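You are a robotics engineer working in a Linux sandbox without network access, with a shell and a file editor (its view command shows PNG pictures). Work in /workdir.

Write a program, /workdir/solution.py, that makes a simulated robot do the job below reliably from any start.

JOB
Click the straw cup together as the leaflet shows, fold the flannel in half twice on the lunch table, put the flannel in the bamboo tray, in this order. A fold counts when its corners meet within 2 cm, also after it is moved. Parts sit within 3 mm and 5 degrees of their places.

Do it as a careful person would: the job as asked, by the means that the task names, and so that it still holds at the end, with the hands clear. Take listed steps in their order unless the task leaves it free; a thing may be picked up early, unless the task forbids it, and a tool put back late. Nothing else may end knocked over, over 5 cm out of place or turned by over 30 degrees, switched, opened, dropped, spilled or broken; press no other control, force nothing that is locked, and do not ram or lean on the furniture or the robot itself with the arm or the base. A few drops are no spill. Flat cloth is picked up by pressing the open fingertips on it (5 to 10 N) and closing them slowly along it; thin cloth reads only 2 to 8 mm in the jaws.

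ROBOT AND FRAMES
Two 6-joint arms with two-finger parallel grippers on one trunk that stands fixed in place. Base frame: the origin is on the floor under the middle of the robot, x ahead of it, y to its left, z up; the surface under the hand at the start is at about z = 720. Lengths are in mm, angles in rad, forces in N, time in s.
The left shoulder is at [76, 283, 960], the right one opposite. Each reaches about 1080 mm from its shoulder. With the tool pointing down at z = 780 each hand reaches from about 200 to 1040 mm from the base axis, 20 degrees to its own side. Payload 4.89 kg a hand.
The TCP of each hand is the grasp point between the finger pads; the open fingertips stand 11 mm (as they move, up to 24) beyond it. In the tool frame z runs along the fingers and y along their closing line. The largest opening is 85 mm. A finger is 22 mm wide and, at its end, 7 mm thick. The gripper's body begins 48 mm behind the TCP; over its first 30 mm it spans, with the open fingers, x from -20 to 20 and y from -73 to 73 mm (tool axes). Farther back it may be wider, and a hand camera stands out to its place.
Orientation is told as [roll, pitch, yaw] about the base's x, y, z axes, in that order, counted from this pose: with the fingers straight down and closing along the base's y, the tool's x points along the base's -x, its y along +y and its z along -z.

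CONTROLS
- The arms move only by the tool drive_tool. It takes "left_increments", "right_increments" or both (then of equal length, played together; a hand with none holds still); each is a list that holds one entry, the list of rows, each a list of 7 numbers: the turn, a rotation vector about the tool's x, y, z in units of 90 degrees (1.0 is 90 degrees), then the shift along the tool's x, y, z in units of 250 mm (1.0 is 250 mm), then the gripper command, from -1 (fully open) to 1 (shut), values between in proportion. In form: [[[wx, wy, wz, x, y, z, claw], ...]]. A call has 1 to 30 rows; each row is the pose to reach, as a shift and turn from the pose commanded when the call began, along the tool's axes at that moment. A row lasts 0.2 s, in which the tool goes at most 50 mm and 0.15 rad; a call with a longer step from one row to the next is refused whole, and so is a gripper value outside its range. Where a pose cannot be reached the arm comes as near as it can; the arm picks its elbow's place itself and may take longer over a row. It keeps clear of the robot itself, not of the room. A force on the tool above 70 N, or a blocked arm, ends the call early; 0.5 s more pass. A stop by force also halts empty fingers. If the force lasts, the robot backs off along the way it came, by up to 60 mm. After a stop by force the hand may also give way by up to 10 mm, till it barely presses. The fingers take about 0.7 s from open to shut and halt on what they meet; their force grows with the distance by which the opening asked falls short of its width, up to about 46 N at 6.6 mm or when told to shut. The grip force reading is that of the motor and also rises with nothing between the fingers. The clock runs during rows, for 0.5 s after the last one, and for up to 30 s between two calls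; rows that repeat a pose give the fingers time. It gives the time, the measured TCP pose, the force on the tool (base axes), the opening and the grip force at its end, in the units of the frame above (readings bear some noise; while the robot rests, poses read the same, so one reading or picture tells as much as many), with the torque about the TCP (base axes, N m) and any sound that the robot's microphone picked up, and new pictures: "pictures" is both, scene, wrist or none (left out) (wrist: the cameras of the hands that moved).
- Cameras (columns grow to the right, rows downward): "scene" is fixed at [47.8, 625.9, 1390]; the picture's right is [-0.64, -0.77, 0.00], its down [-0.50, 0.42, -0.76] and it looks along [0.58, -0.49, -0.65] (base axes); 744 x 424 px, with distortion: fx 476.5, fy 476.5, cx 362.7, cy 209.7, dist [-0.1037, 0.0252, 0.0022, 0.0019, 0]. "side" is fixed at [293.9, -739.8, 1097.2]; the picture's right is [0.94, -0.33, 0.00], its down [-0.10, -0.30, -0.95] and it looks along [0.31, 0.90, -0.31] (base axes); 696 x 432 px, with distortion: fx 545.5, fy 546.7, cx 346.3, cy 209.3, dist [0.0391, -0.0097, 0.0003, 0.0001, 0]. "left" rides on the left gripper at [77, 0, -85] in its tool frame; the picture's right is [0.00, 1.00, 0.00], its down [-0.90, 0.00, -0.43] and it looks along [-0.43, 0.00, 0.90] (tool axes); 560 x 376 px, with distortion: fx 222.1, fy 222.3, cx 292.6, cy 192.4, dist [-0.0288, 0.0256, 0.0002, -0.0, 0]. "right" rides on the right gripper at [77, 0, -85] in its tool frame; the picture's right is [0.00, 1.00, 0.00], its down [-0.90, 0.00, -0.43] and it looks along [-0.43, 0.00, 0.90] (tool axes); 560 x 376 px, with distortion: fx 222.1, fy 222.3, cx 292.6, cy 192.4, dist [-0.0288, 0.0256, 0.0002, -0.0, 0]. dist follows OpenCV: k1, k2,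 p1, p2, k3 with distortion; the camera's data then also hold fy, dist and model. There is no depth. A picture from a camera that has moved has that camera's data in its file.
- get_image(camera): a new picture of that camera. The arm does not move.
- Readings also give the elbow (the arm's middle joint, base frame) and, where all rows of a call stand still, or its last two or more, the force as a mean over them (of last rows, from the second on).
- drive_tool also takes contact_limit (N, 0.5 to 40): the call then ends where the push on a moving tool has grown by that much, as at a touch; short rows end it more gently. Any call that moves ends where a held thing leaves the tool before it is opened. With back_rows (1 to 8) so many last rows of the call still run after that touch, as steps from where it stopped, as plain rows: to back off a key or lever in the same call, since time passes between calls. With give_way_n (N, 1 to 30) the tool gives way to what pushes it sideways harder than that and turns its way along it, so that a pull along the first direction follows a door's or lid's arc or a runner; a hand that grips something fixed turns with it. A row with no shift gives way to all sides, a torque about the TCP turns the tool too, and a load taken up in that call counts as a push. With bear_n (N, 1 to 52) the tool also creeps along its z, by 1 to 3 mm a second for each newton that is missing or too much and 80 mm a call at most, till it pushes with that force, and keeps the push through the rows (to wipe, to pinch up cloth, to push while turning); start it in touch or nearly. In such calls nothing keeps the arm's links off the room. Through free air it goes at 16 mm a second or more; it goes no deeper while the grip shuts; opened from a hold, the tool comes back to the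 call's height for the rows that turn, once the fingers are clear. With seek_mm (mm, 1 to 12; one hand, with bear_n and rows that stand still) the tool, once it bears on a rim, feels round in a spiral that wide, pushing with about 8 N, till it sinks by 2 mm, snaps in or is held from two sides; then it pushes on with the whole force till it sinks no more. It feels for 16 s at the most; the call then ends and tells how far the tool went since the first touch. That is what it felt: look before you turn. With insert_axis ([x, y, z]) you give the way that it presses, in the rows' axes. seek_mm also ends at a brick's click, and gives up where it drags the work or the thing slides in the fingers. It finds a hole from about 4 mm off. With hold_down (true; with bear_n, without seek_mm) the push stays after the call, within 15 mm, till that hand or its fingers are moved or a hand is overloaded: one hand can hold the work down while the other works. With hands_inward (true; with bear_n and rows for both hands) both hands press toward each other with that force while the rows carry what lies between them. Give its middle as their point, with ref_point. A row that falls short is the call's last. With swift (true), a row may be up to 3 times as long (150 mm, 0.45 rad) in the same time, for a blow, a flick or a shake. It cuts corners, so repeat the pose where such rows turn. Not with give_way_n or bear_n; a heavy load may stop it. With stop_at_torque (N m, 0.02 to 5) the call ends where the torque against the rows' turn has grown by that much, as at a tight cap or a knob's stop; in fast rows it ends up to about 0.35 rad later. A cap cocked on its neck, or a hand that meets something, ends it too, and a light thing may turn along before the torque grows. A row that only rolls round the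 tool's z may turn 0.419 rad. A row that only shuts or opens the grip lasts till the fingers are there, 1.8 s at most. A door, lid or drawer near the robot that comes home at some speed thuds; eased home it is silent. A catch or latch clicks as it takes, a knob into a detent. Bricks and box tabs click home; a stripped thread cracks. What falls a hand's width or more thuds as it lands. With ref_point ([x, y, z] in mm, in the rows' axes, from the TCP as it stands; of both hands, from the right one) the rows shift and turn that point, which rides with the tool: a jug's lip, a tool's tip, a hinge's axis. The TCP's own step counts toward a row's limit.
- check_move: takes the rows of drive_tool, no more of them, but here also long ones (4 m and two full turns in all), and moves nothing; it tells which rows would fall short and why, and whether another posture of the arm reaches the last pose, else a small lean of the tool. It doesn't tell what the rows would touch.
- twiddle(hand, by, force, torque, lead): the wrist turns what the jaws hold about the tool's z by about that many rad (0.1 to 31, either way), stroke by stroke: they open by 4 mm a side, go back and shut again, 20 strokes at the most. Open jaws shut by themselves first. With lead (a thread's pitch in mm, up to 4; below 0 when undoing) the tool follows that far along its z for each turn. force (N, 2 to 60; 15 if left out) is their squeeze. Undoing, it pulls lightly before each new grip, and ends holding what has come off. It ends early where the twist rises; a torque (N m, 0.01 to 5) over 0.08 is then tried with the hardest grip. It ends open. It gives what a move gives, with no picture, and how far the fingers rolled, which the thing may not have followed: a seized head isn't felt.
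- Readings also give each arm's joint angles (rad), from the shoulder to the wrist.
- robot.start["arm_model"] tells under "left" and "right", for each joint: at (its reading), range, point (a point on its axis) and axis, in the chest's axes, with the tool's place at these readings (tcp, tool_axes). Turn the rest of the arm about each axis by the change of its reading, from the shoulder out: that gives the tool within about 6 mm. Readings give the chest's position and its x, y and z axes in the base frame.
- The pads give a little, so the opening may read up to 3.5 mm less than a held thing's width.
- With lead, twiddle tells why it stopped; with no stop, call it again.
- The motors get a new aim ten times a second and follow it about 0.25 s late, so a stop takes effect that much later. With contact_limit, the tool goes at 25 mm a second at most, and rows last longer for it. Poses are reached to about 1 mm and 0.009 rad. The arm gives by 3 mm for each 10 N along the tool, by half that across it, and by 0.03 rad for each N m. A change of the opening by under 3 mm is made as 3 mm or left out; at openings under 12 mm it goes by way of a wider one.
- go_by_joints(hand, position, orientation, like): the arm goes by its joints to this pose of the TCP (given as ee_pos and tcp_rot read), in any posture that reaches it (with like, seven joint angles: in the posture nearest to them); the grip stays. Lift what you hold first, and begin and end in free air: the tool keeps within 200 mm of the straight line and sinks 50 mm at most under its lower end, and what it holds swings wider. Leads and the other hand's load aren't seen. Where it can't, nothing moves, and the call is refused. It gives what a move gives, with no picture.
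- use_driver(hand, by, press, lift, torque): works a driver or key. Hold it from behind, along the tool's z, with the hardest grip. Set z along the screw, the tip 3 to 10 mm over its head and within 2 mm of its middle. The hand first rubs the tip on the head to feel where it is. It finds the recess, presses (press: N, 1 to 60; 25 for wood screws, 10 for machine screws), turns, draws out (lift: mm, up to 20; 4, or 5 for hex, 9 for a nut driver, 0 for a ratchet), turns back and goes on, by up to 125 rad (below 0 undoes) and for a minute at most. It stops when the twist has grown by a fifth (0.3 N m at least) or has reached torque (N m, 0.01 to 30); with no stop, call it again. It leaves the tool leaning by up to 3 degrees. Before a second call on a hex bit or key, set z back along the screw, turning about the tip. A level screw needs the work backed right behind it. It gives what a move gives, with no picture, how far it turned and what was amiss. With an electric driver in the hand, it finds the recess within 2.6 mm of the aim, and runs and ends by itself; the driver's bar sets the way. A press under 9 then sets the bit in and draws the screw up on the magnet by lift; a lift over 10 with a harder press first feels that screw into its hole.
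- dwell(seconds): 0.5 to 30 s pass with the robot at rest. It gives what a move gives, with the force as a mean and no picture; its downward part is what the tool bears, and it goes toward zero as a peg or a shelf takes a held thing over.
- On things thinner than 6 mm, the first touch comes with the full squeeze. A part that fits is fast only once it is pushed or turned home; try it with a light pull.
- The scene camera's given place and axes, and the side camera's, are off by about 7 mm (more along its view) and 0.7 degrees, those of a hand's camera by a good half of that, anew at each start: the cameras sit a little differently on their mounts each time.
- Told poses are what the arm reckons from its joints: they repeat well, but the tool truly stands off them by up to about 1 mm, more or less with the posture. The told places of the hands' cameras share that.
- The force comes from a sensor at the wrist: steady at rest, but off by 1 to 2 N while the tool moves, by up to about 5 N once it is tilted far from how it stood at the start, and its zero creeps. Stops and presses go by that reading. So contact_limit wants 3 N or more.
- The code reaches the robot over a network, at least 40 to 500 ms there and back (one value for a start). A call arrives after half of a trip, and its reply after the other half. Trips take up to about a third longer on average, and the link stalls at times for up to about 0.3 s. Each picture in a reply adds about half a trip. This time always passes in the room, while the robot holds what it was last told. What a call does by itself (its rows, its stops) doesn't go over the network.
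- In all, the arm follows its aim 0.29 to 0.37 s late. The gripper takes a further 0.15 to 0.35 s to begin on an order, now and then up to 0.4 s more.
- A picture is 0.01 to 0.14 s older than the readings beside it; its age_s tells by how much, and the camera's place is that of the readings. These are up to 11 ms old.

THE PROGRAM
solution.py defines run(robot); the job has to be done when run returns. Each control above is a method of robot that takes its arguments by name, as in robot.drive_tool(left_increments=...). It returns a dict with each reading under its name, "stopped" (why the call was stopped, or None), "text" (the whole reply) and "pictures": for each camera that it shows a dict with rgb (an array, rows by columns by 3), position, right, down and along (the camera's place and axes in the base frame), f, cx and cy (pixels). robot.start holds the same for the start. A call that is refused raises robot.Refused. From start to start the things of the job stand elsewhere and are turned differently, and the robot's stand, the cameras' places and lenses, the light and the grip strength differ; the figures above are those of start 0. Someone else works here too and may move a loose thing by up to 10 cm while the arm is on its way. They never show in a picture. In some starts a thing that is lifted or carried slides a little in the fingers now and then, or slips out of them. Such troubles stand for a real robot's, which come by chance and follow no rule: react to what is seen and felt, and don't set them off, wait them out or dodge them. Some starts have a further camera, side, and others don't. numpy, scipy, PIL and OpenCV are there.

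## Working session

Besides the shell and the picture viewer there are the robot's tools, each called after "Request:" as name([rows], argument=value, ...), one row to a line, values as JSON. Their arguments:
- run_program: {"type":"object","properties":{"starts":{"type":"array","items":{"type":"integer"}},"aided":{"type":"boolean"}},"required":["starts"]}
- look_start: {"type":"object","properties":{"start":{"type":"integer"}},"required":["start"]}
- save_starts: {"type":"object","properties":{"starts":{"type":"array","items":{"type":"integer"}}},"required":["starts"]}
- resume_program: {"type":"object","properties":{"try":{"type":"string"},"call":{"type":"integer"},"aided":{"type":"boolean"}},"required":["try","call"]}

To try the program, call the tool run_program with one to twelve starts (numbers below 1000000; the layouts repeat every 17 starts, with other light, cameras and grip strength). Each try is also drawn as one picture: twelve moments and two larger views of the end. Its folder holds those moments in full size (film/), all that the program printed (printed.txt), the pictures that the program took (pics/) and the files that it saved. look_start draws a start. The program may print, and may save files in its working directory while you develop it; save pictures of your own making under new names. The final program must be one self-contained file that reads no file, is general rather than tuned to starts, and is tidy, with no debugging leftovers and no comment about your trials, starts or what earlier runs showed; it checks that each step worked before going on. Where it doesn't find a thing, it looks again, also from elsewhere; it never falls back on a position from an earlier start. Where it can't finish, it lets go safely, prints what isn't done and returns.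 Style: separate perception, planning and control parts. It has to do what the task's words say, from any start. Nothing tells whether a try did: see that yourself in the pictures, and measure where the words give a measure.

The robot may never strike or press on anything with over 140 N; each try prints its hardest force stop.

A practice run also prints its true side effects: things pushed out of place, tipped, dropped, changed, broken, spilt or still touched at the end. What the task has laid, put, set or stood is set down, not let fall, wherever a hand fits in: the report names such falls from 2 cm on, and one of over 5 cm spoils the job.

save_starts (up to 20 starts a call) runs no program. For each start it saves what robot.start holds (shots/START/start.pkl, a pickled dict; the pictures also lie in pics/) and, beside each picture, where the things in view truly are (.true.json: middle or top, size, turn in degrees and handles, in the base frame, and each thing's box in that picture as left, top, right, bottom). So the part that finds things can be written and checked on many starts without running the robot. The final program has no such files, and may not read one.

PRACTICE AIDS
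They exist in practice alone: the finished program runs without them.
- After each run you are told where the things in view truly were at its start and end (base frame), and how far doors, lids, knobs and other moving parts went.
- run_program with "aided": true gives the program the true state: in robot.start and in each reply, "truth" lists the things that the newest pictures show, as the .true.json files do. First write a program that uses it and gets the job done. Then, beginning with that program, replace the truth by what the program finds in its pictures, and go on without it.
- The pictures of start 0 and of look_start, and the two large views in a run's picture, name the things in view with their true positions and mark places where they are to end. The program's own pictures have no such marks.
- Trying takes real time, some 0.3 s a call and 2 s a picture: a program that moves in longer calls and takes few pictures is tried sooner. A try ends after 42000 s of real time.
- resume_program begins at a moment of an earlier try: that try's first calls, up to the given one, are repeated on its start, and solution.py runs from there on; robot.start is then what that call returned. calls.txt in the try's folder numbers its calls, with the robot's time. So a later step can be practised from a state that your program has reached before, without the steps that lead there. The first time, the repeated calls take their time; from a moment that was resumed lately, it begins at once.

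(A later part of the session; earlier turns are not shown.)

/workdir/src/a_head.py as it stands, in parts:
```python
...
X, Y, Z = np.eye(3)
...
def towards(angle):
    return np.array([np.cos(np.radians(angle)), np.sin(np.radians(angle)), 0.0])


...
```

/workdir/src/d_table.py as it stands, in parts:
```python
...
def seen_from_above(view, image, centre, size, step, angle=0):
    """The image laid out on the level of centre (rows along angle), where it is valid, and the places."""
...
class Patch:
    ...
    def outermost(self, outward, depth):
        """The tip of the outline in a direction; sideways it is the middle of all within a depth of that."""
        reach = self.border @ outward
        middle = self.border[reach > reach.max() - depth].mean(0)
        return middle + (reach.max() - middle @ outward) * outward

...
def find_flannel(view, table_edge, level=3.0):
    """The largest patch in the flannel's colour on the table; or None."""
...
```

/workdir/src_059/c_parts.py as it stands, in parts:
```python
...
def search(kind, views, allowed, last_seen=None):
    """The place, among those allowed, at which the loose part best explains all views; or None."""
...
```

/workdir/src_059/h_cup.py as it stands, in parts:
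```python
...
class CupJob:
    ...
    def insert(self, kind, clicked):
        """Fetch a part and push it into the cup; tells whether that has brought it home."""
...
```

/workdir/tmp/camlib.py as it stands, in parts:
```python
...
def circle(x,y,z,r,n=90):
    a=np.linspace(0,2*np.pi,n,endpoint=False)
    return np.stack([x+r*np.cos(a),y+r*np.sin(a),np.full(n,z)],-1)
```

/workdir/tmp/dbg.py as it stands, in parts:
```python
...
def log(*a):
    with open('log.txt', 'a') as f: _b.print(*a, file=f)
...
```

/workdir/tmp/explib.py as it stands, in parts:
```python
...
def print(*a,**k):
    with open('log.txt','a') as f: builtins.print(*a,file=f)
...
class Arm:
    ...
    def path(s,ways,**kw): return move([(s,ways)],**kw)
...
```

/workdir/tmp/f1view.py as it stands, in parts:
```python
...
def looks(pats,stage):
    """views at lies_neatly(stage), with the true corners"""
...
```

View /workdir/tmp/a.png

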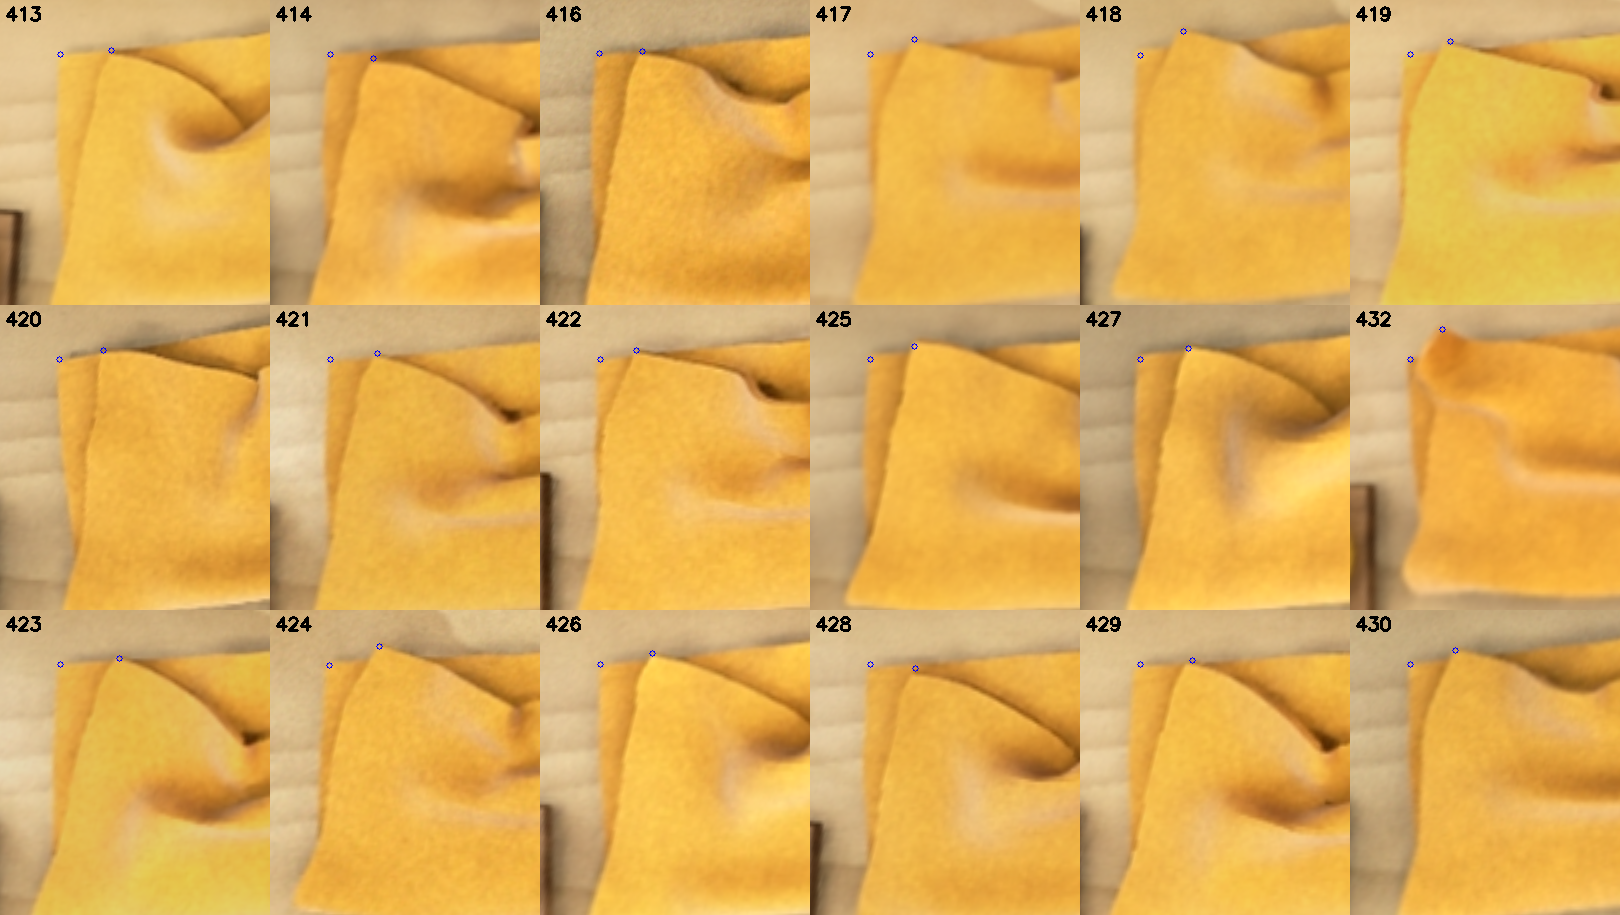

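```bash
cd /workdir; cat > tmp/wedge.py <<'EOF'
import sys; sys.path.insert(0,'/workdir/tmp')
from f1view import *
import pickle,os
def outcome(d):
    L=open(d+'/log.txt').read().split('\n'); st=None; S={}
    for l in L:
        if l.startswith('>> lies_neatly'): st=int(l.split()[-1])
        if l.startswith('>> put_in_tray'): st=3
        if l.startswith('   CLOTH seen') and st is not None: S[st]=(np.array(eval(re.search(r'\[\[.*?\]\]',l)[0]),float),np.array(eval(re.search(r' c (\[.*?\])',l)[1])))
        if l.startswith('<< lies_neatly'): st=None
    if len(S)<3 or sum('lies_neatly  False' in l for l in L): return None
    C=S[0][0]; idx=[int(np.argmax((C-C.mean(0))@k)) for k in ([-1,1,0],[1,1,0],[1,-1,0],[-1,-1,0])]
    A=S[1][0][idx]; u=(A[0]-A[3])[:2]; u/=np.linalg.norm(u); M=np.array([[-u[1],u[0]],u]).T
    f1=np.r_[(A[1]-A[0])[:2]@M,(A[2]-A[3])[:2]@M,A[1,2],A[2,2]]
    out=[]
    for k in (2,3):
        if k not in S: out+=[np.nan]*7; continue
        B=S[k][0][idx]; n=B[:,:2].mean(0)-S[k][1]; a=np.arctan2(n[1],n[0])-np.radians(135)
        D=(B[1:,:2]-B[0,:2])@np.array([[np.cos(a),-np.sin(a)],[np.sin(a),np.cos(a)]])*[-1,1]
        out+=list(D.ravel())+[max(np.hypot(*(p-q)[:2]) for p in B for q in B)]
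    return np.r_[f1,out]
def load(batches):
    D=[]
    for b in batches:
        f=f'/workdir/tmp/cache_{b}.pkl'
        if not os.path.exists(f):
            E=[]
            for d in sorted(glob.glob(f'/workdir/runs/{b}_*')):
                o=outcome(d)
                if o is None: continue
                for nm,v,C,edge in looks([os.path.basename(d)],1):
                    E.append((b+'_'+nm,v,C,find_flannel(v,edge,5),o)); break
            pickle.dump(E,open(f,'wb'))
        D+=pickle.load(open(f,'rb'))
    return D
ALL='040 041 042 043 044 052 053 054 060'.split()
if __name__=='__main__':
    D=load(ALL); print(len(D))
EOF
python3 tmp/wedge.py
```

```text
104
```

```bash
cd /workdir; cat > tmp/w2.py <<'EOF'
from wedge import *
np.set_printoptions(precision=1,suppress=True,linewidth=220)
D=load(ALL)
def rect(v,p):
    hd=p.heading; c=p.outermost(towards(hd-135),2)
    im,valid,pl=seen_from_above(v,np.log(v.rgb[...,:2].sum(2)+.02),c+50*towards(hd)+30*towards(hd+90)+5*Z,(120,80),1,hd)
    return im,c   # rows: -10..110 ; cols -10..70
def trace(v,p):
    im,c=rect(v,p); hd=p.heading
    al,off=(p.border-c)@towards(hd),(p.border-c)@towards(hd+90)
    e=np.array([off[(abs(al-u)<1.5)&(off<40)].mean() if ((abs(al-u)<1.5)&(off<40)).any() else 0 for u in range(-10,111)])
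    g=cv2.GaussianBlur(im,(0,0),.8); rise=np.roll(g,-2,1)-np.roll(g,2,1)
    cols=np.arange(-10,71); rise=np.where((cols[None]>e[:,None]+3)&(cols<66),rise,0)
    rise=rise[20:91]  # u 10..80
    best=None
    u=np.arange(10,81)
    for w in range(0,60):
      for s in np.arange(-.7,.11,.04):
        for q in (0,.002,.004):
          x=w+s*(u-40)+q*(u-40)**2
          sc=np.minimum(rise[np.arange(71),np.clip(np.round(x).astype(int)+10,0,80)],.12).mean()
          if best is None or sc>best[0]: best=sc,x
    return best[0],best[1],e[20:91],im
R=[];T=[]
for nm,v,C,p,o in D:
    sc,x,e,im=trace(v,p); w=x-e
    R.append(np.r_[sc,w[[0,10,20,30,40,50,60]],o])
    t=cv2.cvtColor(cv2.resize((np.clip((im-np.median(im))*2.2+.6,0,1)*255).astype(np.uint8),None,fx=1.5,fy=1.5),cv2.COLOR_GRAY2BGR)
    for u in range(0,71,10): cv2.circle(t,(int((x[u]+10)*1.5),int((u+20)*1.5)),1,(0,0,255),-1)
    cv2.putText(t,f'{nm[-3:]} {o[9]-o[11]:.0f}',(40,170),0,.45,(255,0,0),1); T.append(t)
T+=[0*T[0]]*(-len(T)%15); cv2.imwrite('/workdir/tmp/a.png',np.vstack([np.hstack(T[i:i+15]) for i in range(0,len(T),15)]))
R=np.array(R); pickle.dump(([d[0] for d in D],R),open('/workdir/tmp/wedge.pkl','wb'))
o=R[:,8:]; y=o[:,9]-o[:,11]
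for j in range(8): print(j,np.corrcoef(R[:,j],y)[0,1].round(2),np.corrcoef(R[:,j],o[:,9])[0,1].round(2))
print('s',np.corrcoef(o[:,3],y)[0,1],y.std())
for i in np.argsort(R[:,4]): print(D[i][0],R[i,0].round(3),R[i,[1,4,7]],o[i,:4],'lat-top %5.1f lat %5.1f max %5.1f tray %5.1f'%(y[i],o[i,9],o[i,12],o[i,19]))
EOF
cd tmp; python3 w2.py
```

```text
0 -0.23 -0.29
1 -0.73 -0.7
2 -0.75 -0.74
3 -0.76 -0.76
4 -0.76 -0.76
5 -0.75 -0.75
6 -0.74 -0.74
7 -0.73 -0.71
s -0.6667622308195299 8.62362133056509
052_402 0.055 [11.8  3.9  2.3] [ 4.2 -5.9  3.2 27.1] lat-top   5.2 lat  10.2 max  15.0 tray  15.3
042_373 0.106 [10.2  4.3  4.6] [ 5.1 -1.8  6.9 29.3] lat-top  11.3 lat   5.9 max  12.1 tray 206.6
040_340 0.051 [13.2  4.4  2.2] [ 4.5 -6.7  3.  29.3] lat-top   7.1 lat   3.3 max   8.0 tray  19.4
053_418 0.047 [10.2  4.5  3.8] [-3.7 -3.4  9.  31. ] lat-top   5.5 lat  16.8 max  17.3 tray  16.1
043_378 0.093 [13.5  4.9  2.5] [ 5.1 -2.8  3.6 30.2] lat-top   8.9 lat   5.6 max   9.1 tray  22.0
052_410 0.105 [12.6  5.2  3.9] [-0.4 -7.1  6.5 29.7] lat-top   5.7 lat   5.2 max   8.9 tray  15.3
040_341 0.071 [8.9 5.2 3. ] [-3.7 -3.4  2.4 24.4] lat-top  12.7 lat   8.2 max  13.2 tray  29.1
054_431 0.078 [13.2  5.2  3.4] [ 0.1 -6.   6.3 33.1] lat-top   7.2 lat   8.0 max  13.0 tray  15.0
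052_407 0.084 [12.1  5.4  3.9] [ 2.1 -1.9  3.4 32.2] lat-top   7.0 lat   8.0 max   8.5 tray  17.5
053_422 0.067 [12.4  5.4  3.5] [ 1.2 -2.9  3.2 28.3] lat-top  10.9 lat   9.1 max  12.2 tray  15.6
044_401 0.084 [12.6  5.5  3.5] [-3.6 -4.4  5.2 29.6] lat-top  16.4 lat   9.6 max  16.5 tray  26.4
053_419 0.059 [13.4  5.5  3.2] [ 3.3 -5.8  5.3 28.4] lat-top  13.9 lat  10.0 max  14.1 tray  22.0
040_345 0.071 [13.7  5.7  3.6] [-2.8 -3.2  4.2 27.3] lat-top  17.9 lat  12.9 max  18.0 tray  31.3
041_360 0.102 [14.1  5.7  4.5] [ 2.1 -1.9  5.  29.2] lat-top  12.6 lat  11.1 max  13.9 tray  20.6
053_417 0.077 [14.3  5.8  3.5] [ 3.1 -0.7  5.1 31.6] lat-top   3.9 lat  12.8 max  13.4 tray  16.0
060_476 0.108 [15.6  6.   3.6] [ 4.   0.1  5.4 33.1] lat-top  11.9 lat  18.9 max  19.0 tray  24.1
044_393 0.106 [14.8  6.   4. ] [ 0.5 -6.   7.4 32.7] lat-top  15.7 lat  14.2 max  16.1 tray  49.1
052_404 0.079 [14.1  6.1  3.3] [ 2.1 -0.8  3.7 30.4] lat-top   3.2 lat   5.8 max   9.4 tray  20.0
040_351 0.067 [14.4  6.2  3.4] [ 2.2 -4.9  3.9 32.2] lat-top   6.2 lat   4.1 max   8.1 tray  22.6
041_356 0.101 [12.1  6.2  3.3] [ 5.3 -7.8  3.9 30.2] lat-top   4.2 lat   3.0 max   8.5 tray  19.2
043_376 0.107 [15.   6.3  2.9] [-2.7 -5.2  4.9 33.4] lat-top   3.6 lat  -1.1 max   7.3 tray  16.8
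054_430 0.119 [15.2  6.3  3.3] [-3.7 -3.3  5.4 31.5] lat-top   3.1 lat   3.8 max  11.0 tray   5.1
043_386 0.111 [15.2  6.4  3.8] [-3.9 -1.3  3.6 29.4] lat-top  14.2 lat  17.2 max  17.3 tray  20.4
041_354 0.099 [16.8  6.4  3.2] [  2.3 -10.9  10.   40.3] lat-top  14.2 lat   5.2 max  15.0 tray  19.7
042_374 0.109 [16.4  6.6  3.3] [ 4.2 -6.9 10.1 36.3] lat-top   0.1 lat  -0.6 max  10.2 tray  18.8
040_346 0.101 [15.5  6.6  3.5] [-2.3  3.9  4.1 28.3] lat-top  12.0 lat  15.0 max  15.0 tray  26.0
041_358 0.109 [15.9  6.7  3.9] [ 6.2 -4.7 11.2 37.6] lat-top  -2.5 lat  -0.2 max  15.1 tray  16.3
044_392 0.12 [16.1  6.8  3.6] [-0.2  4.   6.6 32.3] lat-top   8.3 lat   8.5 max  10.6 tray  15.3
054_434 0.059 [14.7  6.8  3.4] [ 3.1 -2.9  8.2 33.2] lat-top   2.7 lat   3.4 max   9.2 tray  10.2
054_424 0.102 [15.6  6.9  4.4] [ 1.  -2.   8.6 34.1] lat-top   7.1 lat  11.0 max  11.4 tray  16.1
042_370 0.088 [16.   7.3  3.8] [ 4.3 -4.7  7.5 38.6] lat-top  -2.5 lat   3.0 max  10.0 tray  21.2
042_372 0.118 [16.4  7.6  4.9] [ 1.1 -4.  10.5 35.1] lat-top   5.5 lat   7.4 max  10.8 tray  25.0
042_375 0.111 [16.7  7.7  4.8] [ 2.   1.1  9.  35.3] lat-top   3.7 lat   4.8 max   8.9 tray  14.0
041_359 0.091 [17.4  7.7  4.2] [-4.5 -5.4  7.7 37.8] lat-top   3.0 lat  -1.3 max   6.4 tray  18.6
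041_353 0.12 [16.4  8.   4.9] [ 2.9  1.3  6.6 33.9] lat-top  12.9 lat   8.4 max  13.0 tray  20.2
060_471 0.067 [18.1  8.6  4.2] [-4.8 -2.5  4.6 36.6] lat-top  -3.5 lat  -0.2 max  10.8 tray   3.2
060_472 0.089 [19.   9.   5.2] [ 0.7  4.1  6.7 35.5] lat-top   5.4 lat  18.9 max  19.0 tray  19.0
041_355 0.105 [16.   9.   4.6] [ 6.3 -4.6  9.4 39.7] lat-top   4.6 lat   0.2 max   9.1 tray  14.4
043_384 0.082 [15.2  9.4  5.1] [-2.7 -3.3  5.9 33.7] lat-top  10.7 lat   7.7 max  11.7 tray  18.0
044_395 0.109 [15.6 11.   6.5] [-1.1  0.9 -3.3 30.8] lat-top   5.4 lat   6.9 max   7.2 tray  22.0
052_406 0.114 [14.2 11.1  6. ] [ 1.  -1.  -5.3 27.8] lat-top  -0.4 lat   6.5 max  12.0 tray  18.4
052_405 0.085 [18.8 11.2  5.8] [-1.  -0.   0.9 35. ] lat-top  -3.2 lat  -2.7 max   8.1 tray  10.2
040_349 0.1 [17.5 11.6  7.2] [-7.9 -3.2 -1.7 36. ] lat-top  -4.9 lat  -3.0 max   6.4 tray  14.9
044_390 0.054 [15.2 11.6  6. ] [ 3.4 -7.8  2.4 28.2] lat-top   0.3 lat   0.3 max   8.9 tray   6.1
040_343 0.08 [16.  11.8  5.2] [-2.  -0.2  1.1 29.3] lat-top   8.9 lat  -0.8 max  11.4 tray  19.2
052_408 0.091 [15.3 11.9  6.2] [ 0.2 -2.   0.6 29.1] lat-top   5.7 lat   8.4 max   9.2 tray   9.9
043_380 0.118 [18.9 11.9  6. ] [ 2.1 -1.9  1.1 33.1] lat-top   7.8 lat  -2.1 max  10.0 tray  18.0
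040_342 0.058 [18.  12.   7.5] [-3.  -0.3 -2.  27.9] lat-top   0.9 lat  -6.9 max  10.0 tray  14.1
043_385 0.12 [19.1 12.1  7. ] [-3.8 -5.2  3.6 34.2] lat-top   0.4 lat  -5.7 max   6.7 tray  12.0
044_400 0.083 [16.4 12.1  6.9] [ 1.7 -8.9  0.7 31.1] lat-top  -1.1 lat   3.9 max  12.0 tray   8.9
053_421 0.109 [17.4 12.2  5.2] [ 0.2 -3.   1.2 33.1] lat-top  -4.0 lat   1.5 max  10.8 tray  13.2
044_391 0.12 [16.  12.2  7.3] [ 0.1 -6.   3.6 30.1] lat-top  -0.8 lat  -2.9 max   5.1 tray  10.6
044_396 0.12 [24.4 12.2  7.2] [-9.2  2.5  1.9 39.2] lat-top   3.9 lat   3.7 max   6.7 tray  17.3
053_432 0.082 [24.4 12.3  5.4] [-2.4  3.8 12.5 35.4] lat-top  14.3 lat  19.1 max  19.1 tray  20.1
041_361 0.12 [19.8 12.4  7.5] [-1.9 -3.1  3.8 34.2] lat-top   5.1 lat  -4.9 max  10.0 tray  15.3
044_394 0.1 [16.7 12.5  5.6] [ 2.3 -7.9 -6.1 29.8] lat-top  -4.3 lat -12.1 max  12.2 tray  15.5
040_344 0.12 [19.3 12.6  6.9] [ 3.9  1.2  2.9 33.2] lat-top   0.9 lat  -4.2 max   9.2 tray  11.7
043_389 0.116 [15.5 12.6  7.8] [-0.2  2.   8.4 29.3] lat-top   1.8 lat   3.0 max  10.0 tray   7.3
043_388 0.12 [16.8 12.7  7.5] [-4.8 -2.5  0.  32.1] lat-top  -4.9 lat  -3.5 max   6.7 tray  18.1
060_474 0.114 [20.2 12.9  8.2] [-3.   0.9  2.5 34.1] lat-top   5.0 lat   3.6 max   7.2 tray  11.4
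042_368 0.119 [16.4 13.   7.7] [ 1.3 -9.   2.8 32.1] lat-top   0.4 lat  -0.6 max   8.5 tray  14.3
040_350 0.083 [19.1 13.1  6.5] [-4.9 -1.4  2.1 34.3] lat-top  -0.8 lat -10.8 max  11.2 tray  16.6
043_382 0.117 [19.2 13.1  8.6] [ 0.3 -7.   3.6 32.2] lat-top -11.6 lat  -6.6 max  13.0 tray  16.1
040_348 0.079 [20.4 13.4  9. ] [-0.3  3.  -1.6 32. ] lat-top  -3.4 lat  -2.3 max   8.6 tray  10.0
052_411 0.094 [17.6 13.4  7.2] [-2.8 -4.2 -3.8 31.8] lat-top  -4.1 lat  -2.1 max   5.0 tray  15.3
043_383 0.061 [18.9 13.8  6.6] [ 0.  -1.   4.1 34.1] lat-top   2.1 lat  -1.0 max   4.5 tray  10.4
052_412 0.094 [18.8 13.9  7. ] [ 0.6 -9.  -2.3 34.9] lat-top  -1.3 lat  -5.2 max   8.1 tray  14.8
044_399 0.12 [19.9 13.9  7.2] [ 4.4 -7.8 -0.8 33. ] lat-top   1.5 lat   0.2 max   7.6 tray  34.8
054_428 0.094 [19.5 14.2  7.2] [ 1.3 -6.9 -3.7 35.9] lat-top  -5.2 lat  -7.6 max   9.9 tray  11.4
053_414 0.118 [20.3 14.2  7.1] [-1.8 -7.1 -3.1 35.9] lat-top  -4.0 lat  -3.4 max   7.8 tray   8.0
041_362 0.12 [22.2 14.3  7.9] [-1.5 -5.2  1.8 35.3] lat-top   5.6 lat  -4.3 max  10.0 tray  19.2
054_429 0.107 [22.9 14.3  7. ] [-3.8 -7.1  1.1 39. ] lat-top -10.5 lat -16.9 max  17.0 tray  16.6
060_469 0.094 [20.6 14.3  9.6] [-7.8 -2.7  8.1 33.8] lat-top  -8.4 lat -11.1 max  15.8 tray  15.6
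042_369 0.12 [22.8 14.5  9.8] [-4.7 -3.4  3.1 35.4] lat-top   0.5 lat  -4.7 max   7.6 tray  18.6
054_423 0.078 [23.4 14.5  8.5] [-0.9 -6.   2.1 39.1] lat-top  -8.0 lat  -8.2 max   9.4 tray  14.9
041_363 0.12 [27.3 14.5  6. ] [-2.3  2.8  3.  46.6] lat-top -17.4 lat -18.7 max  24.3 tray  21.2
042_367 0.11 [22.9 14.6  8.5] [-2.2 -8.3 12.2 37.5] lat-top -11.3 lat -15.6 max  21.1 tray  24.5
043_379 0.077 [21.4 14.6  9.4] [-1.5 -5.2 -3.  33.9] lat-top  -6.3 lat  -1.3 max   7.1 tray 113.1
054_435 0.117 [19.6 14.6  9.3] [-5.9 -1.5  0.4 32.1] lat-top   7.8 lat   7.1 max  14.4 tray  15.6
041_352 0.096 [23.6 14.8  7.6] [-3.5 -7.3  2.2 36.3] lat-top   2.6 lat  -4.5 max   7.3 tray 197.8
042_371 0.104 [22.9 14.9  8.5] [ -0.6 -10.    8.3  38.4] lat-top -11.7 lat -14.7 max  18.4 tray  24.3
042_365 0.12 [19.5 15.   7.4] [ 2.4 -5.8  1.8 32.2] lat-top  -3.9 lat  -2.8 max   7.1 tray  14.1
053_416 0.12 [19.5 15.3  8.1] [-0.9 -2.1  0.3 31.1] lat-top   4.9 lat  -0.3 max   6.4 tray  12.1
054_426 0.119 [21.  15.3  8.6] [ 3.3 -4.8  3.8 37.3] lat-top  -0.5 lat  -7.0 max   9.2 tray  13.0
053_425 0.12 [19.3 15.3  9.4] [-2.8 -5.1  5.8 36.2] lat-top  -6.5 lat  -8.4 max  13.6 tray  14.8
042_366 0.119 [20.9 15.4  8.8] [ 3.2 -4.9  3.2 37.2] lat-top  -1.6 lat -11.3 max  13.4 tray  22.0
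053_420 0.093 [23.3 15.7  9.4] [-2.9 -1.3  1.3 33.4] lat-top   5.1 lat   2.5 max   6.4 tray  11.7
060_478 0.117 [21.4 15.8  8.5] [-6.9 -1.5  2.9 40.3] lat-top  -2.3 lat  -5.9 max   8.2 tray   9.9
060_475 0.119 [20.6 15.8 10.7] [-3.8 -6.1  3.7 35.2] lat-top   0.5 lat  -5.2 max  10.3 tray   9.5
042_377 0.09 [22.1 16.   8.6] [-0.1  1.   6.8 38.5] lat-top   6.1 lat   1.1 max   7.1 tray  21.0
054_433 0.12 [24.4 16.  10.2] [-2.2  1.8  0.9 35.3] lat-top   4.1 lat   3.2 max   8.1 tray   8.0
053_427 0.12 [21.8 16.5  9.5] [-5.1  0.6  3.5 35.3] lat-top   0.1 lat  -2.2 max   7.8 tray  14.1
053_413 0.071 [22.6 16.7  8.8] [-5.7 -4.5 -1.  38. ] lat-top   0.8 lat  -2.6 max   7.3 tray  13.5
041_357 0.119 [21.9 16.9  9.9] [ 2.1 -7.   4.2 41.1] lat-top  -7.3 lat -14.9 max  18.9 tray  17.0
052_403 0.112 [23.5 16.9 11.6] [-2.8 -3.2  2.5 33.3] lat-top  -3.7 lat -11.5 max  12.4 tray  12.7
060_473 0.118 [25.9 17.4 11.6] [ 0.   0.   7.9 40.5] lat-top -10.8 lat -12.4 max  16.3 tray  13.6
052_409 0.12 [21.7 17.8 11.5] [-0.9 -3.   2.2 37.1] lat-top  -8.9 lat -12.5 max  13.3 tray  19.8
043_387 0.119 [23.7 18.  10.8] [ 0.1 -1.   4.3 40. ] lat-top  -2.2 lat  -6.6 max   9.4 tray   8.1
044_397 0.12 [23.8 18.  11. ] [ 1.2 -1.9  1.1 42.4] lat-top -11.4 lat -11.2 max  12.4 tray  18.0
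060_477 0.114 [29.5 20.  13.1] [-1.1  4.  11.2 46.2] lat-top -23.9 lat -14.3 max  32.8 tray  32.3
060_467 0.119 [28.9 20.9 13. ] [-6.4  5.6 10.6 34.8] lat-top -12.1 lat  -1.6 max  20.6 tray  22.4
060_470 0.091 [37.6 25.4 14.4] [-12.3   2.9  13.3  40.4] lat-top -23.5 lat -24.8 max  35.0 tray  36.9
054_437 0.097 [38.8 29.2 19. ] [-22.1   1.2  -4.9  49.9] lat-top -22.8 lat -15.4 max  23.2 tray  26.4
060_468 0.093 [49.1 37.1 24.2] [-16.    1.1  -2.6  57. ] lat-top -22.0 lat -26.3 max  28.6 tray  29.1
```

View /workdir/tmp/a.png

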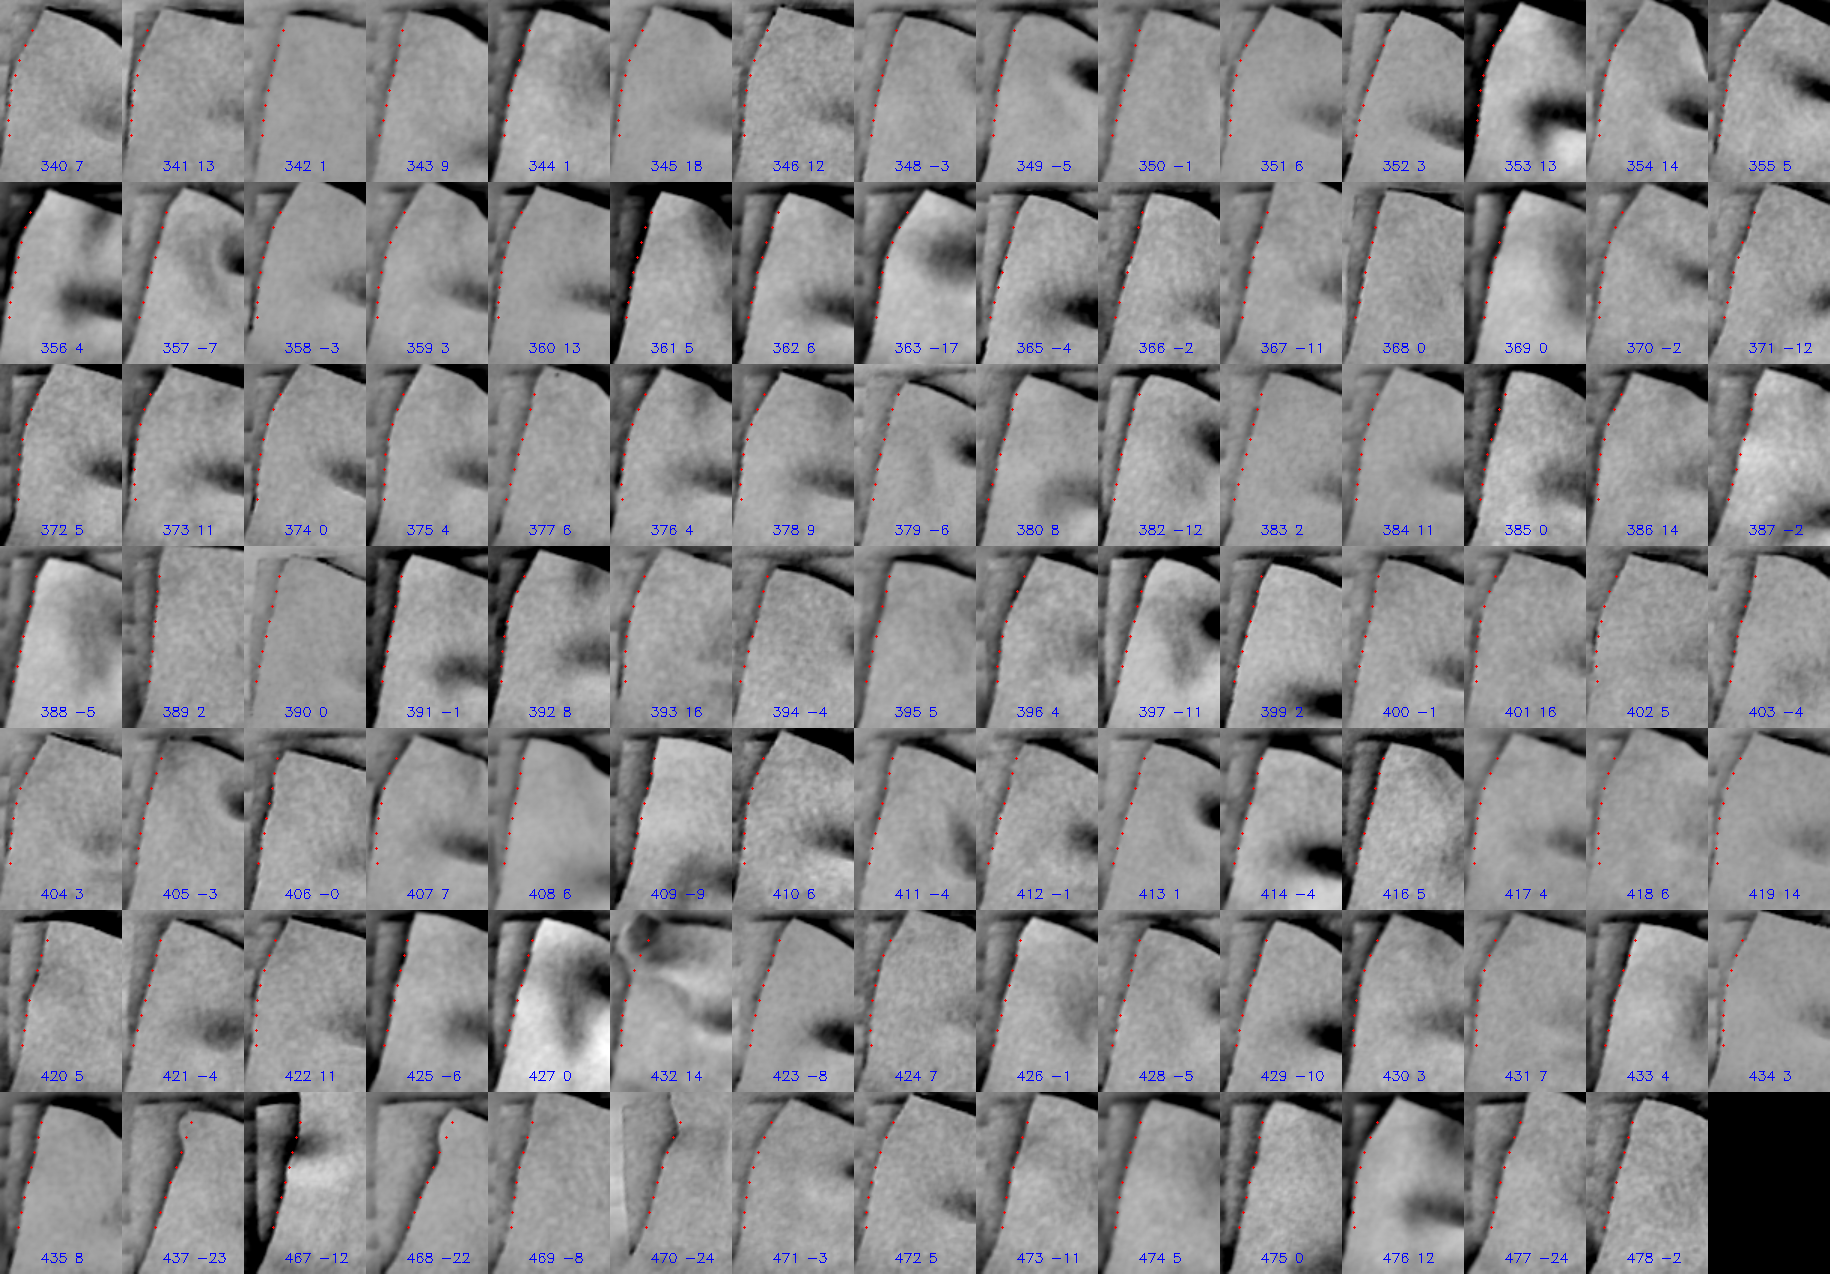

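```bash
cd /workdir; for d in 030_start177 031_start189 031_start190 031_start198 038_start318 039_start323 039_start325 039_start328 039_start334 039_start335 039_start337 039_start339 040_start347 044_start398 052_start415 054_start449; do echo "$d: $(grep -E '^(>> lay_out|>> fold_once|>> fold_again|>> lies_neatly|<< lies_neatly|>> slide|!! |>> put_in)' runs/$d/log.txt | sed -e 's/>> lies_neatly /L/' -e 's/<< lies_neatly  /=/' -e 's/>> slide.*/slide/' -e 's/>> //' | cut -c1-40| tr '\n' ' ')"; done; sed -n 150,220p src/g_control.py
```

```text
030_start177: !! move_holder: the holder has slipped o !! bring_over_cup: the liner has slipped !! add: the liner has slipped out of the !! lower_into_cup: the liner met nothing !! add: the liner met nothing where the  lay_out slide L0 =False lay_out slide slide !! lay_out: the flannel is not between t L0 =False lay_out slide L0 =False lay_out slide slide L0 =False lay_out L0 =True fold_once L1 =True fold_again L2 =True put_in_tray !! pinch: the outer finger does not get  !! carry_to_tray: the outer finger does  !! find_tray: the tray is nowhere to be  !! carry_to_tray: the tray is nowhere to !! find_tray: the tray is nowhere to be  !! carry_to_tray: the tray is nowhere to !! put_in_tray: the tray is nowhere to b 
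031_start189: lay_out slide L0 =True fold_once L1 =True L1 =False L0 =False lay_out L0 =False lay_out slide slide !! CAP 
031_start190: lay_out slide L0 =True fold_once slide L0 =True L1 =True L1 =False L0 =False lay_out L0 =False lay_out slide slide slide !! CAP 
031_start198: !! move_holder: the holder has slipped o lay_out slide L0 =True fold_once L1 =True L1 =False L0 =False lay_out slide L0 =False lay_out slide !! CAP 
038_start318: lay_out slide slide slide L0 =False lay_out L0 =False lay_out slide L0 =True fold_once slide L0 =True !! fold_once: the flannel is not between L1 =True fold_again L2 =True !! CAP 
039_start323: lay_out slide L0 =True fold_once L1 =True fold_again L2 =True lay_out slide L0 =False lay_out slide L0 =False lay_out slide L0 =False 
039_start325: lay_out slide L0 =True fold_once L1 =True fold_again L2 =True lay_out slide !! lay_out: the flannel is not between t L0 =False lay_out slide slide L0 =False lay_out slide slide slide !! CAP 
039_start328: lay_out slide L0 =True fold_once slide L0 =True L1 =True fold_again L2 =True lay_out L0 =False lay_out slide slide L0 =True 
039_start334: lay_out slide L0 =True fold_once slide L0 =True L1 =True fold_again L2 =True lay_out slide L0 =False lay_out slide L0 =True 
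039_start335: lay_out slide L0 =True fold_once L1 =True fold_again L2 =True lay_out slide !! slide: the left hand does not reach !! corners_to_lift: the left hand does n !! lay_out: the left hand does not reach L0 =False lay_out slide !! slide: the left hand does not reach !! corners_to_lift: the left hand does n !! lay_out: the left hand does not reach L0 =False lay_out slide !! slide: the left hand does not reach !! corners_to_lift: the left hand does n !! lay_out: the left hand does not reach L0 =False 
039_start337: lay_out slide L0 =True fold_once L1 =True fold_again L2 =True lay_out slide L0 =False lay_out slide slide slide L0 =False lay_out L0 !! CAP 
039_start339: lay_out slide L0 =True fold_once slide L0 =True L1 =True fold_again L2 =True lay_out slide L0 =False lay_out slide L0 =False lay_out slide L0 =False 
040_start347: lay_out slide L0 =False lay_out L0 =True fold_once L1 =True fold_again L2 =True put_in_tray 
044_start398: lay_out slide L0 =False lay_out L0 =True fold_once L1 =True fold_again L2 =True put_in_tray 
052_start415: lay_out slide L0 =False lay_out L0 =True fold_once L1 =True fold_again L2 =True put_in_tray 
054_start449: lay_out slide L0 =False lay_out L0 =False lay_out L0 =True fold_once L1 =True fold_again L2 =True put_in_tray 
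    def set_table_level(self, z):
        self.table_height += z
        for arm in (self.left, self.right):
            arm.aim = arm.aim._replace(place=arm.aim.place - z * Z)

    def drive(self, paths, step=45, hold=0, pictures=None, lenient=False, **options):
        """Tells whether the move was stopped; a stop that the options do not ask for is a Trouble."""
        poses = {arm: [arm.aim] for arm in paths}
        for ways in zip(*paths.values()):
            ends = {arm: Way(*(old if new is None else new for old, new in zip(poses[arm][-1], way)))
                    for arm, way in zip(paths, ways)}
            count = max(arm.rows_needed(poses[arm][-1], ends[arm], step) for arm in paths)
            for arm in paths:
                poses[arm] += arm.between(poses[arm][-1], ends[arm], count)
        poses = {arm: rows[1:] + rows[-1:] * hold for arm, rows in poses.items()}
        while any(poses.values()):
            count = min(self._rows_for_a_call(arm, rows) for arm, rows in poses.items())
            wanted = {'pictures': pictures} if pictures and all(len(rows) == count for rows in poses.values()) else {}
            stopped = self._play({arm: rows[:count] for arm, rows in poses.items()}, lenient, **options, **wanted)
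            loosened = re.search(r'row (\d+).*left the tool', str(stopped))
            if loosened:        # whether the hold is lost is told by the opening, after the move
                return self.drive({arm: rows[max(int(loosened[1]) - 1, 0):] for arm, rows in poses.items()},
                                  step, 0, pictures, lenient, **options)
            if stopped and not (options or lenient):
                raise Trouble(f'a move was stopped: {stopped}')
            if stopped:
                return True
            poses = {arm: rows[count:] for arm, rows in poses.items()}
        return False

    @staticmethod
    def _rows_for_a_call(arm, rows):
        turned = [Rotation.from_matrix(arm.aim.axes.T @ way.axes).magnitude() for way in rows[:30]]
        return next((i for i, angle in enumerate(turned) if angle > 2.9), len(turned))

    def _play(self, poses, lenient, **options):
        rows = {f'{arm.side}_increments': [[arm.row(way) for way in ways]] for arm, ways in poses.items()}
        try:
            reply = self.robot.drive_tool(**rows, **options)
        except self.robot.Refused as refusal:
            raise Trouble(f'a move was refused: {refusal}') from refusal
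        self.readings, self.pictures = reply, reply.get('pictures', {})
        self.clicks += any(sound in str(reply.get('heard', '')) for sound in ('snap', 'click'))
        for arm, ways in poses.items():
            arm.aim = ways[-1]
        short = [arm for arm in poses if f'{arm.side} hand out of reach' in reply['text']]
        for arm in poses:
            adrift = np.linalg.norm(arm.force) < 2.5 and np.linalg.norm(arm.tcp - arm.aim.place) > 2
            if reply['stopped'] or short or adrift:
                arm.take_pose_as_aim()
        if short and not lenient:
            raise Trouble(f'the {short[0].side} hand does not reach')
        return reply['stopped'] or bool(short)


def persist(rig, step, tries, recover=None):
    """Run a step till it ends without a Trouble; after one, the hands let go and recover prepares the next go."""
    for attempt in range(tries):
        try:
            if attempt and recover:
                recover()
            return step()
        except Trouble:
            for arm in (rig.left, rig.right):
                arm.let_go()
            if attempt == tries - 1:
                raise
```

```bash
cd /workdir/tmp; cat > w3.py <<'EOF'
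import pickle,numpy as np
np.set_printoptions(precision=2,suppress=True,linewidth=220)
N,R=pickle.load(open('wedge.pkl','rb')); o=R[:,8:]
AIM={'040':(0,12),'041':(-1,14),'042':(-1,16),'043':(0,15),'044':(0,15),'052':(0,15),'053':(-5,17),'054':(-8,17),'060':(-8,17)}
A=np.array([AIM[n[:3]] for n in N],float)
F=dict(w10=R[:,1],w20=R[:,2],w40=R[:,4],w70=R[:,7],s=o[:,3],over=o[:,2],flx=o[:,0],fly=o[:,1],z=o[:,5],ax=A[:,0],ay=A[:,1])
Yv=dict(latTop=o[:,9]-o[:,11],xTop=o[:,8]-o[:,10],midlat=(o[:,9]+o[:,11]-o[:,7])/2,midx=(o[:,8]+o[:,10]-o[:,6])/2)
ok=R[:,4]<22
def reg(y,xs):
    Y=Yv[y][ok]; X=np.c_[np.array([F[x] for x in xs]).T,np.ones(len(R))][ok]; w=np.linalg.lstsq(X,Y,rcond=None)[0]; r=Y-X@w
    se=np.sqrt(np.diag(np.linalg.inv(X.T@X))*r.var()*len(Y)/(len(Y)-len(w)))
    print(y,len(Y),'mean %.1f sd %.1f res %.1f'%(Y.mean(),Y.std(),r.std()),' '.join(f'{x} {a:.2f}({b:.2f})' for x,a,b in zip(xs+['1'],w,se)))
for y in Yv:
    e=['ax','ay'] if y[0]=='m' else []
    for xs in (['w40'],['w10','w40'],['w10','w40','w70'],['w40','s'],['w40','over'],['w40','s','over'],['w40','s','over','flx','fly','z']): reg(y,xs+e)
    print()
cur=[i for i,n in enumerate(N) if n[:3] in('053','054','060')]
def mx(v): P=np.r_[0,0,v].reshape(4,2); return max(np.hypot(*(a-b)) for a in P for b in P)
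for k in (0,.6,1,1.4):
  for c in (0,1.5):
    out=[]
    for i in cur:
        d=c-k*max(0,14.5-R[i,4]); sh=np.array([0,0,0,d,0,d])
        if R[i,4]<19: out.append([mx(o[i,6:12]+sh),mx(o[i,13:19]+sh)])
    out=np.array(out); print(k,c,out.mean(0),np.sort(out[:,1])[-7:],np.sort(out[:,0])[-4:])
EOF
python3 w3.py
```

```text
latTop 101 mean 1.7 sd 7.7 res 5.6 w40 -1.23(0.13) 1 15.44(1.58)
latTop 101 mean 1.7 sd 7.7 res 5.6 w10 -0.35(0.28) w40 -0.94(0.27) 1 18.46(2.94)
latTop 101 mean 1.7 sd 7.7 res 5.6 w10 -0.35(0.29) w40 -0.85(0.48) w70 -0.15(0.68) 1 18.46(2.95)
latTop 101 mean 1.7 sd 7.7 res 5.3 w40 -0.93(0.15) s -0.59(0.16) 1 32.00(4.64)
latTop 101 mean 1.7 sd 7.7 res 5.6 w40 -1.27(0.14) over -0.15(0.15) 1 16.39(1.86)
latTop 101 mean 1.7 sd 7.7 res 5.2 w40 -0.86(0.17) s -0.67(0.18) over 0.15(0.16) 1 33.32(4.85)
latTop 101 mean 1.7 sd 7.7 res 5.1 w40 -0.97(0.19) s -0.63(0.18) over 0.11(0.17) flx -0.13(0.17) fly 0.27(0.16) z 0.06(0.23) 1 33.29(5.46)

xTop 101 mean 2.9 sd 5.2 res 5.1 w40 0.22(0.12) 1 0.47(1.45)
xTop 101 mean 2.9 sd 5.2 res 4.8 w10 0.98(0.24) w40 -0.61(0.23) 1 -8.07(2.51)
xTop 101 mean 2.9 sd 5.2 res 4.7 w10 0.99(0.24) w40 -1.31(0.40) w70 1.19(0.56) 1 -8.14(2.46)
xTop 101 mean 2.9 sd 5.2 res 4.5 w40 -0.16(0.12) s 0.75(0.13) 1 -20.86(3.93)
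xTop 101 mean 2.9 sd 5.2 res 3.3 w40 0.48(0.08) over 1.07(0.09) 1 -6.48(1.08)
xTop 101 mean 2.9 sd 5.2 res 3.2 w40 0.33(0.10) s 0.24(0.11) over 0.96(0.10) 1 -12.57(2.94)
xTop 101 mean 2.9 sd 5.2 res 3.0 w40 0.16(0.11) s 0.23(0.10) over 1.04(0.10) flx -0.17(0.10) fly -0.06(0.09) z 0.42(0.13) 1 -17.34(3.17)

midlat 101 mean 0.2 sd 5.4 res 3.9 w40 -0.88(0.09) ax 0.08(0.18) ay 1.31(0.38) 1 -9.81(5.46)
midlat 101 mean 0.2 sd 5.4 res 3.8 w10 -0.27(0.20) w40 -0.66(0.19) ax 0.02(0.19) ay 1.27(0.38) 1 -6.91(5.86)
midlat 101 mean 0.2 sd 5.4 res 3.8 w10 -0.27(0.21) w40 -0.68(0.34) w70 0.04(0.47) ax 0.02(0.19) ay 1.27(0.38) 1 -6.90(5.89)
midlat 101 mean 0.2 sd 5.4 res 3.7 w40 -0.72(0.10) s -0.34(0.11) ax 0.02(0.18) ay 1.36(0.36) 1 -0.93(6.01)
midlat 101 mean 0.2 sd 5.4 res 3.8 w40 -0.92(0.10) over -0.11(0.11) ax 0.07(0.18) ay 1.37(0.38) 1 -9.93(5.46)
midlat 101 mean 0.2 sd 5.4 res 3.7 w40 -0.70(0.12) s -0.36(0.13) over 0.04(0.12) ax 0.02(0.18) ay 1.34(0.37) 1 -0.30(6.26)
midlat 101 mean 0.2 sd 5.4 res 3.6 w40 -0.71(0.14) s -0.36(0.13) over 0.01(0.12) flx 0.23(0.13) fly 0.23(0.11) z 0.12(0.16) ax 0.01(0.18) ay 1.37(0.37) 1 -1.80(6.38)

midx 101 mean -0.3 sd 3.4 res 2.7 w40 -0.02(0.06) ax 0.67(0.13) ay 0.03(0.26) 1 1.05(3.75)
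midx 101 mean -0.3 sd 3.4 res 2.6 w10 0.19(0.14) w40 -0.17(0.13) ax 0.71(0.13) ay 0.05(0.26) 1 -0.94(4.02)
midx 101 mean -0.3 sd 3.4 res 2.6 w10 0.20(0.14) w40 -0.45(0.23) w70 0.47(0.32) ax 0.73(0.13) ay 0.04(0.26) 1 -0.86(4.00)
midx 101 mean -0.3 sd 3.4 res 2.6 w40 -0.11(0.07) s 0.20(0.08) ax 0.71(0.12) ay -0.00(0.25) 1 -4.07(4.19)
midx 101 mean -0.3 sd 3.4 res 2.3 w40 0.10(0.06) over 0.37(0.07) ax 0.72(0.11) ay -0.17(0.23) 1 1.46(3.25)
midx 101 mean -0.3 sd 3.4 res 2.3 w40 0.09(0.08) s 0.01(0.08) over 0.37(0.07) ax 0.72(0.11) ay -0.17(0.23) 1 1.09(3.89)
midx 101 mean -0.3 sd 3.4 res 2.2 w40 0.13(0.08) s -0.01(0.08) over 0.38(0.08) flx 0.19(0.08) fly -0.01(0.07) z 0.07(0.10) ax 0.64(0.11) ay -0.28(0.23) 1 1.83(3.96)

0 0 [11.85 13.64] [16.12 16.12 16.55 19.   20.12 21.95 24.08] [17.26 19.03 19.03 19.1 ]
0 1.5 [12.21 13.79] [17.5  17.57 17.62 20.5  21.6  23.42 25.5 ] [18.72 20.52 20.52 20.6 ]
0.6 0 [11.   12.74] [15.62 15.7  15.71 16.66 18.44 18.83 19.32] [15.88 16.28 17.11 18.38]
0.6 1.5 [11.06 12.66] [15.17 15.62 16.8  17.2  18.44 20.3  20.7 ] [15.62 16.28 17.24 19.29]
1 0 [10.91 12.61] [15.62 15.62 15.75 16.74 17.97 18.38 18.44] [15.93 16.28 17.18 18.38]
1 1.5 [10.75 12.37] [15.01 15.25 15.62 16.8  18.38 18.44 19.44] [15.22 15.69 16.28 18.41]
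1.4 0 [11.41 12.83] [15.68 15.8  16.03 16.81 17.11 18.38 18.44] [16.51 16.89 17.26 18.38]
1.4 1.5 [11.   12.38] [14.62 15.32 15.62 16.8  18.38 18.44 18.58] [15.76 15.77 16.28 18.38]
```

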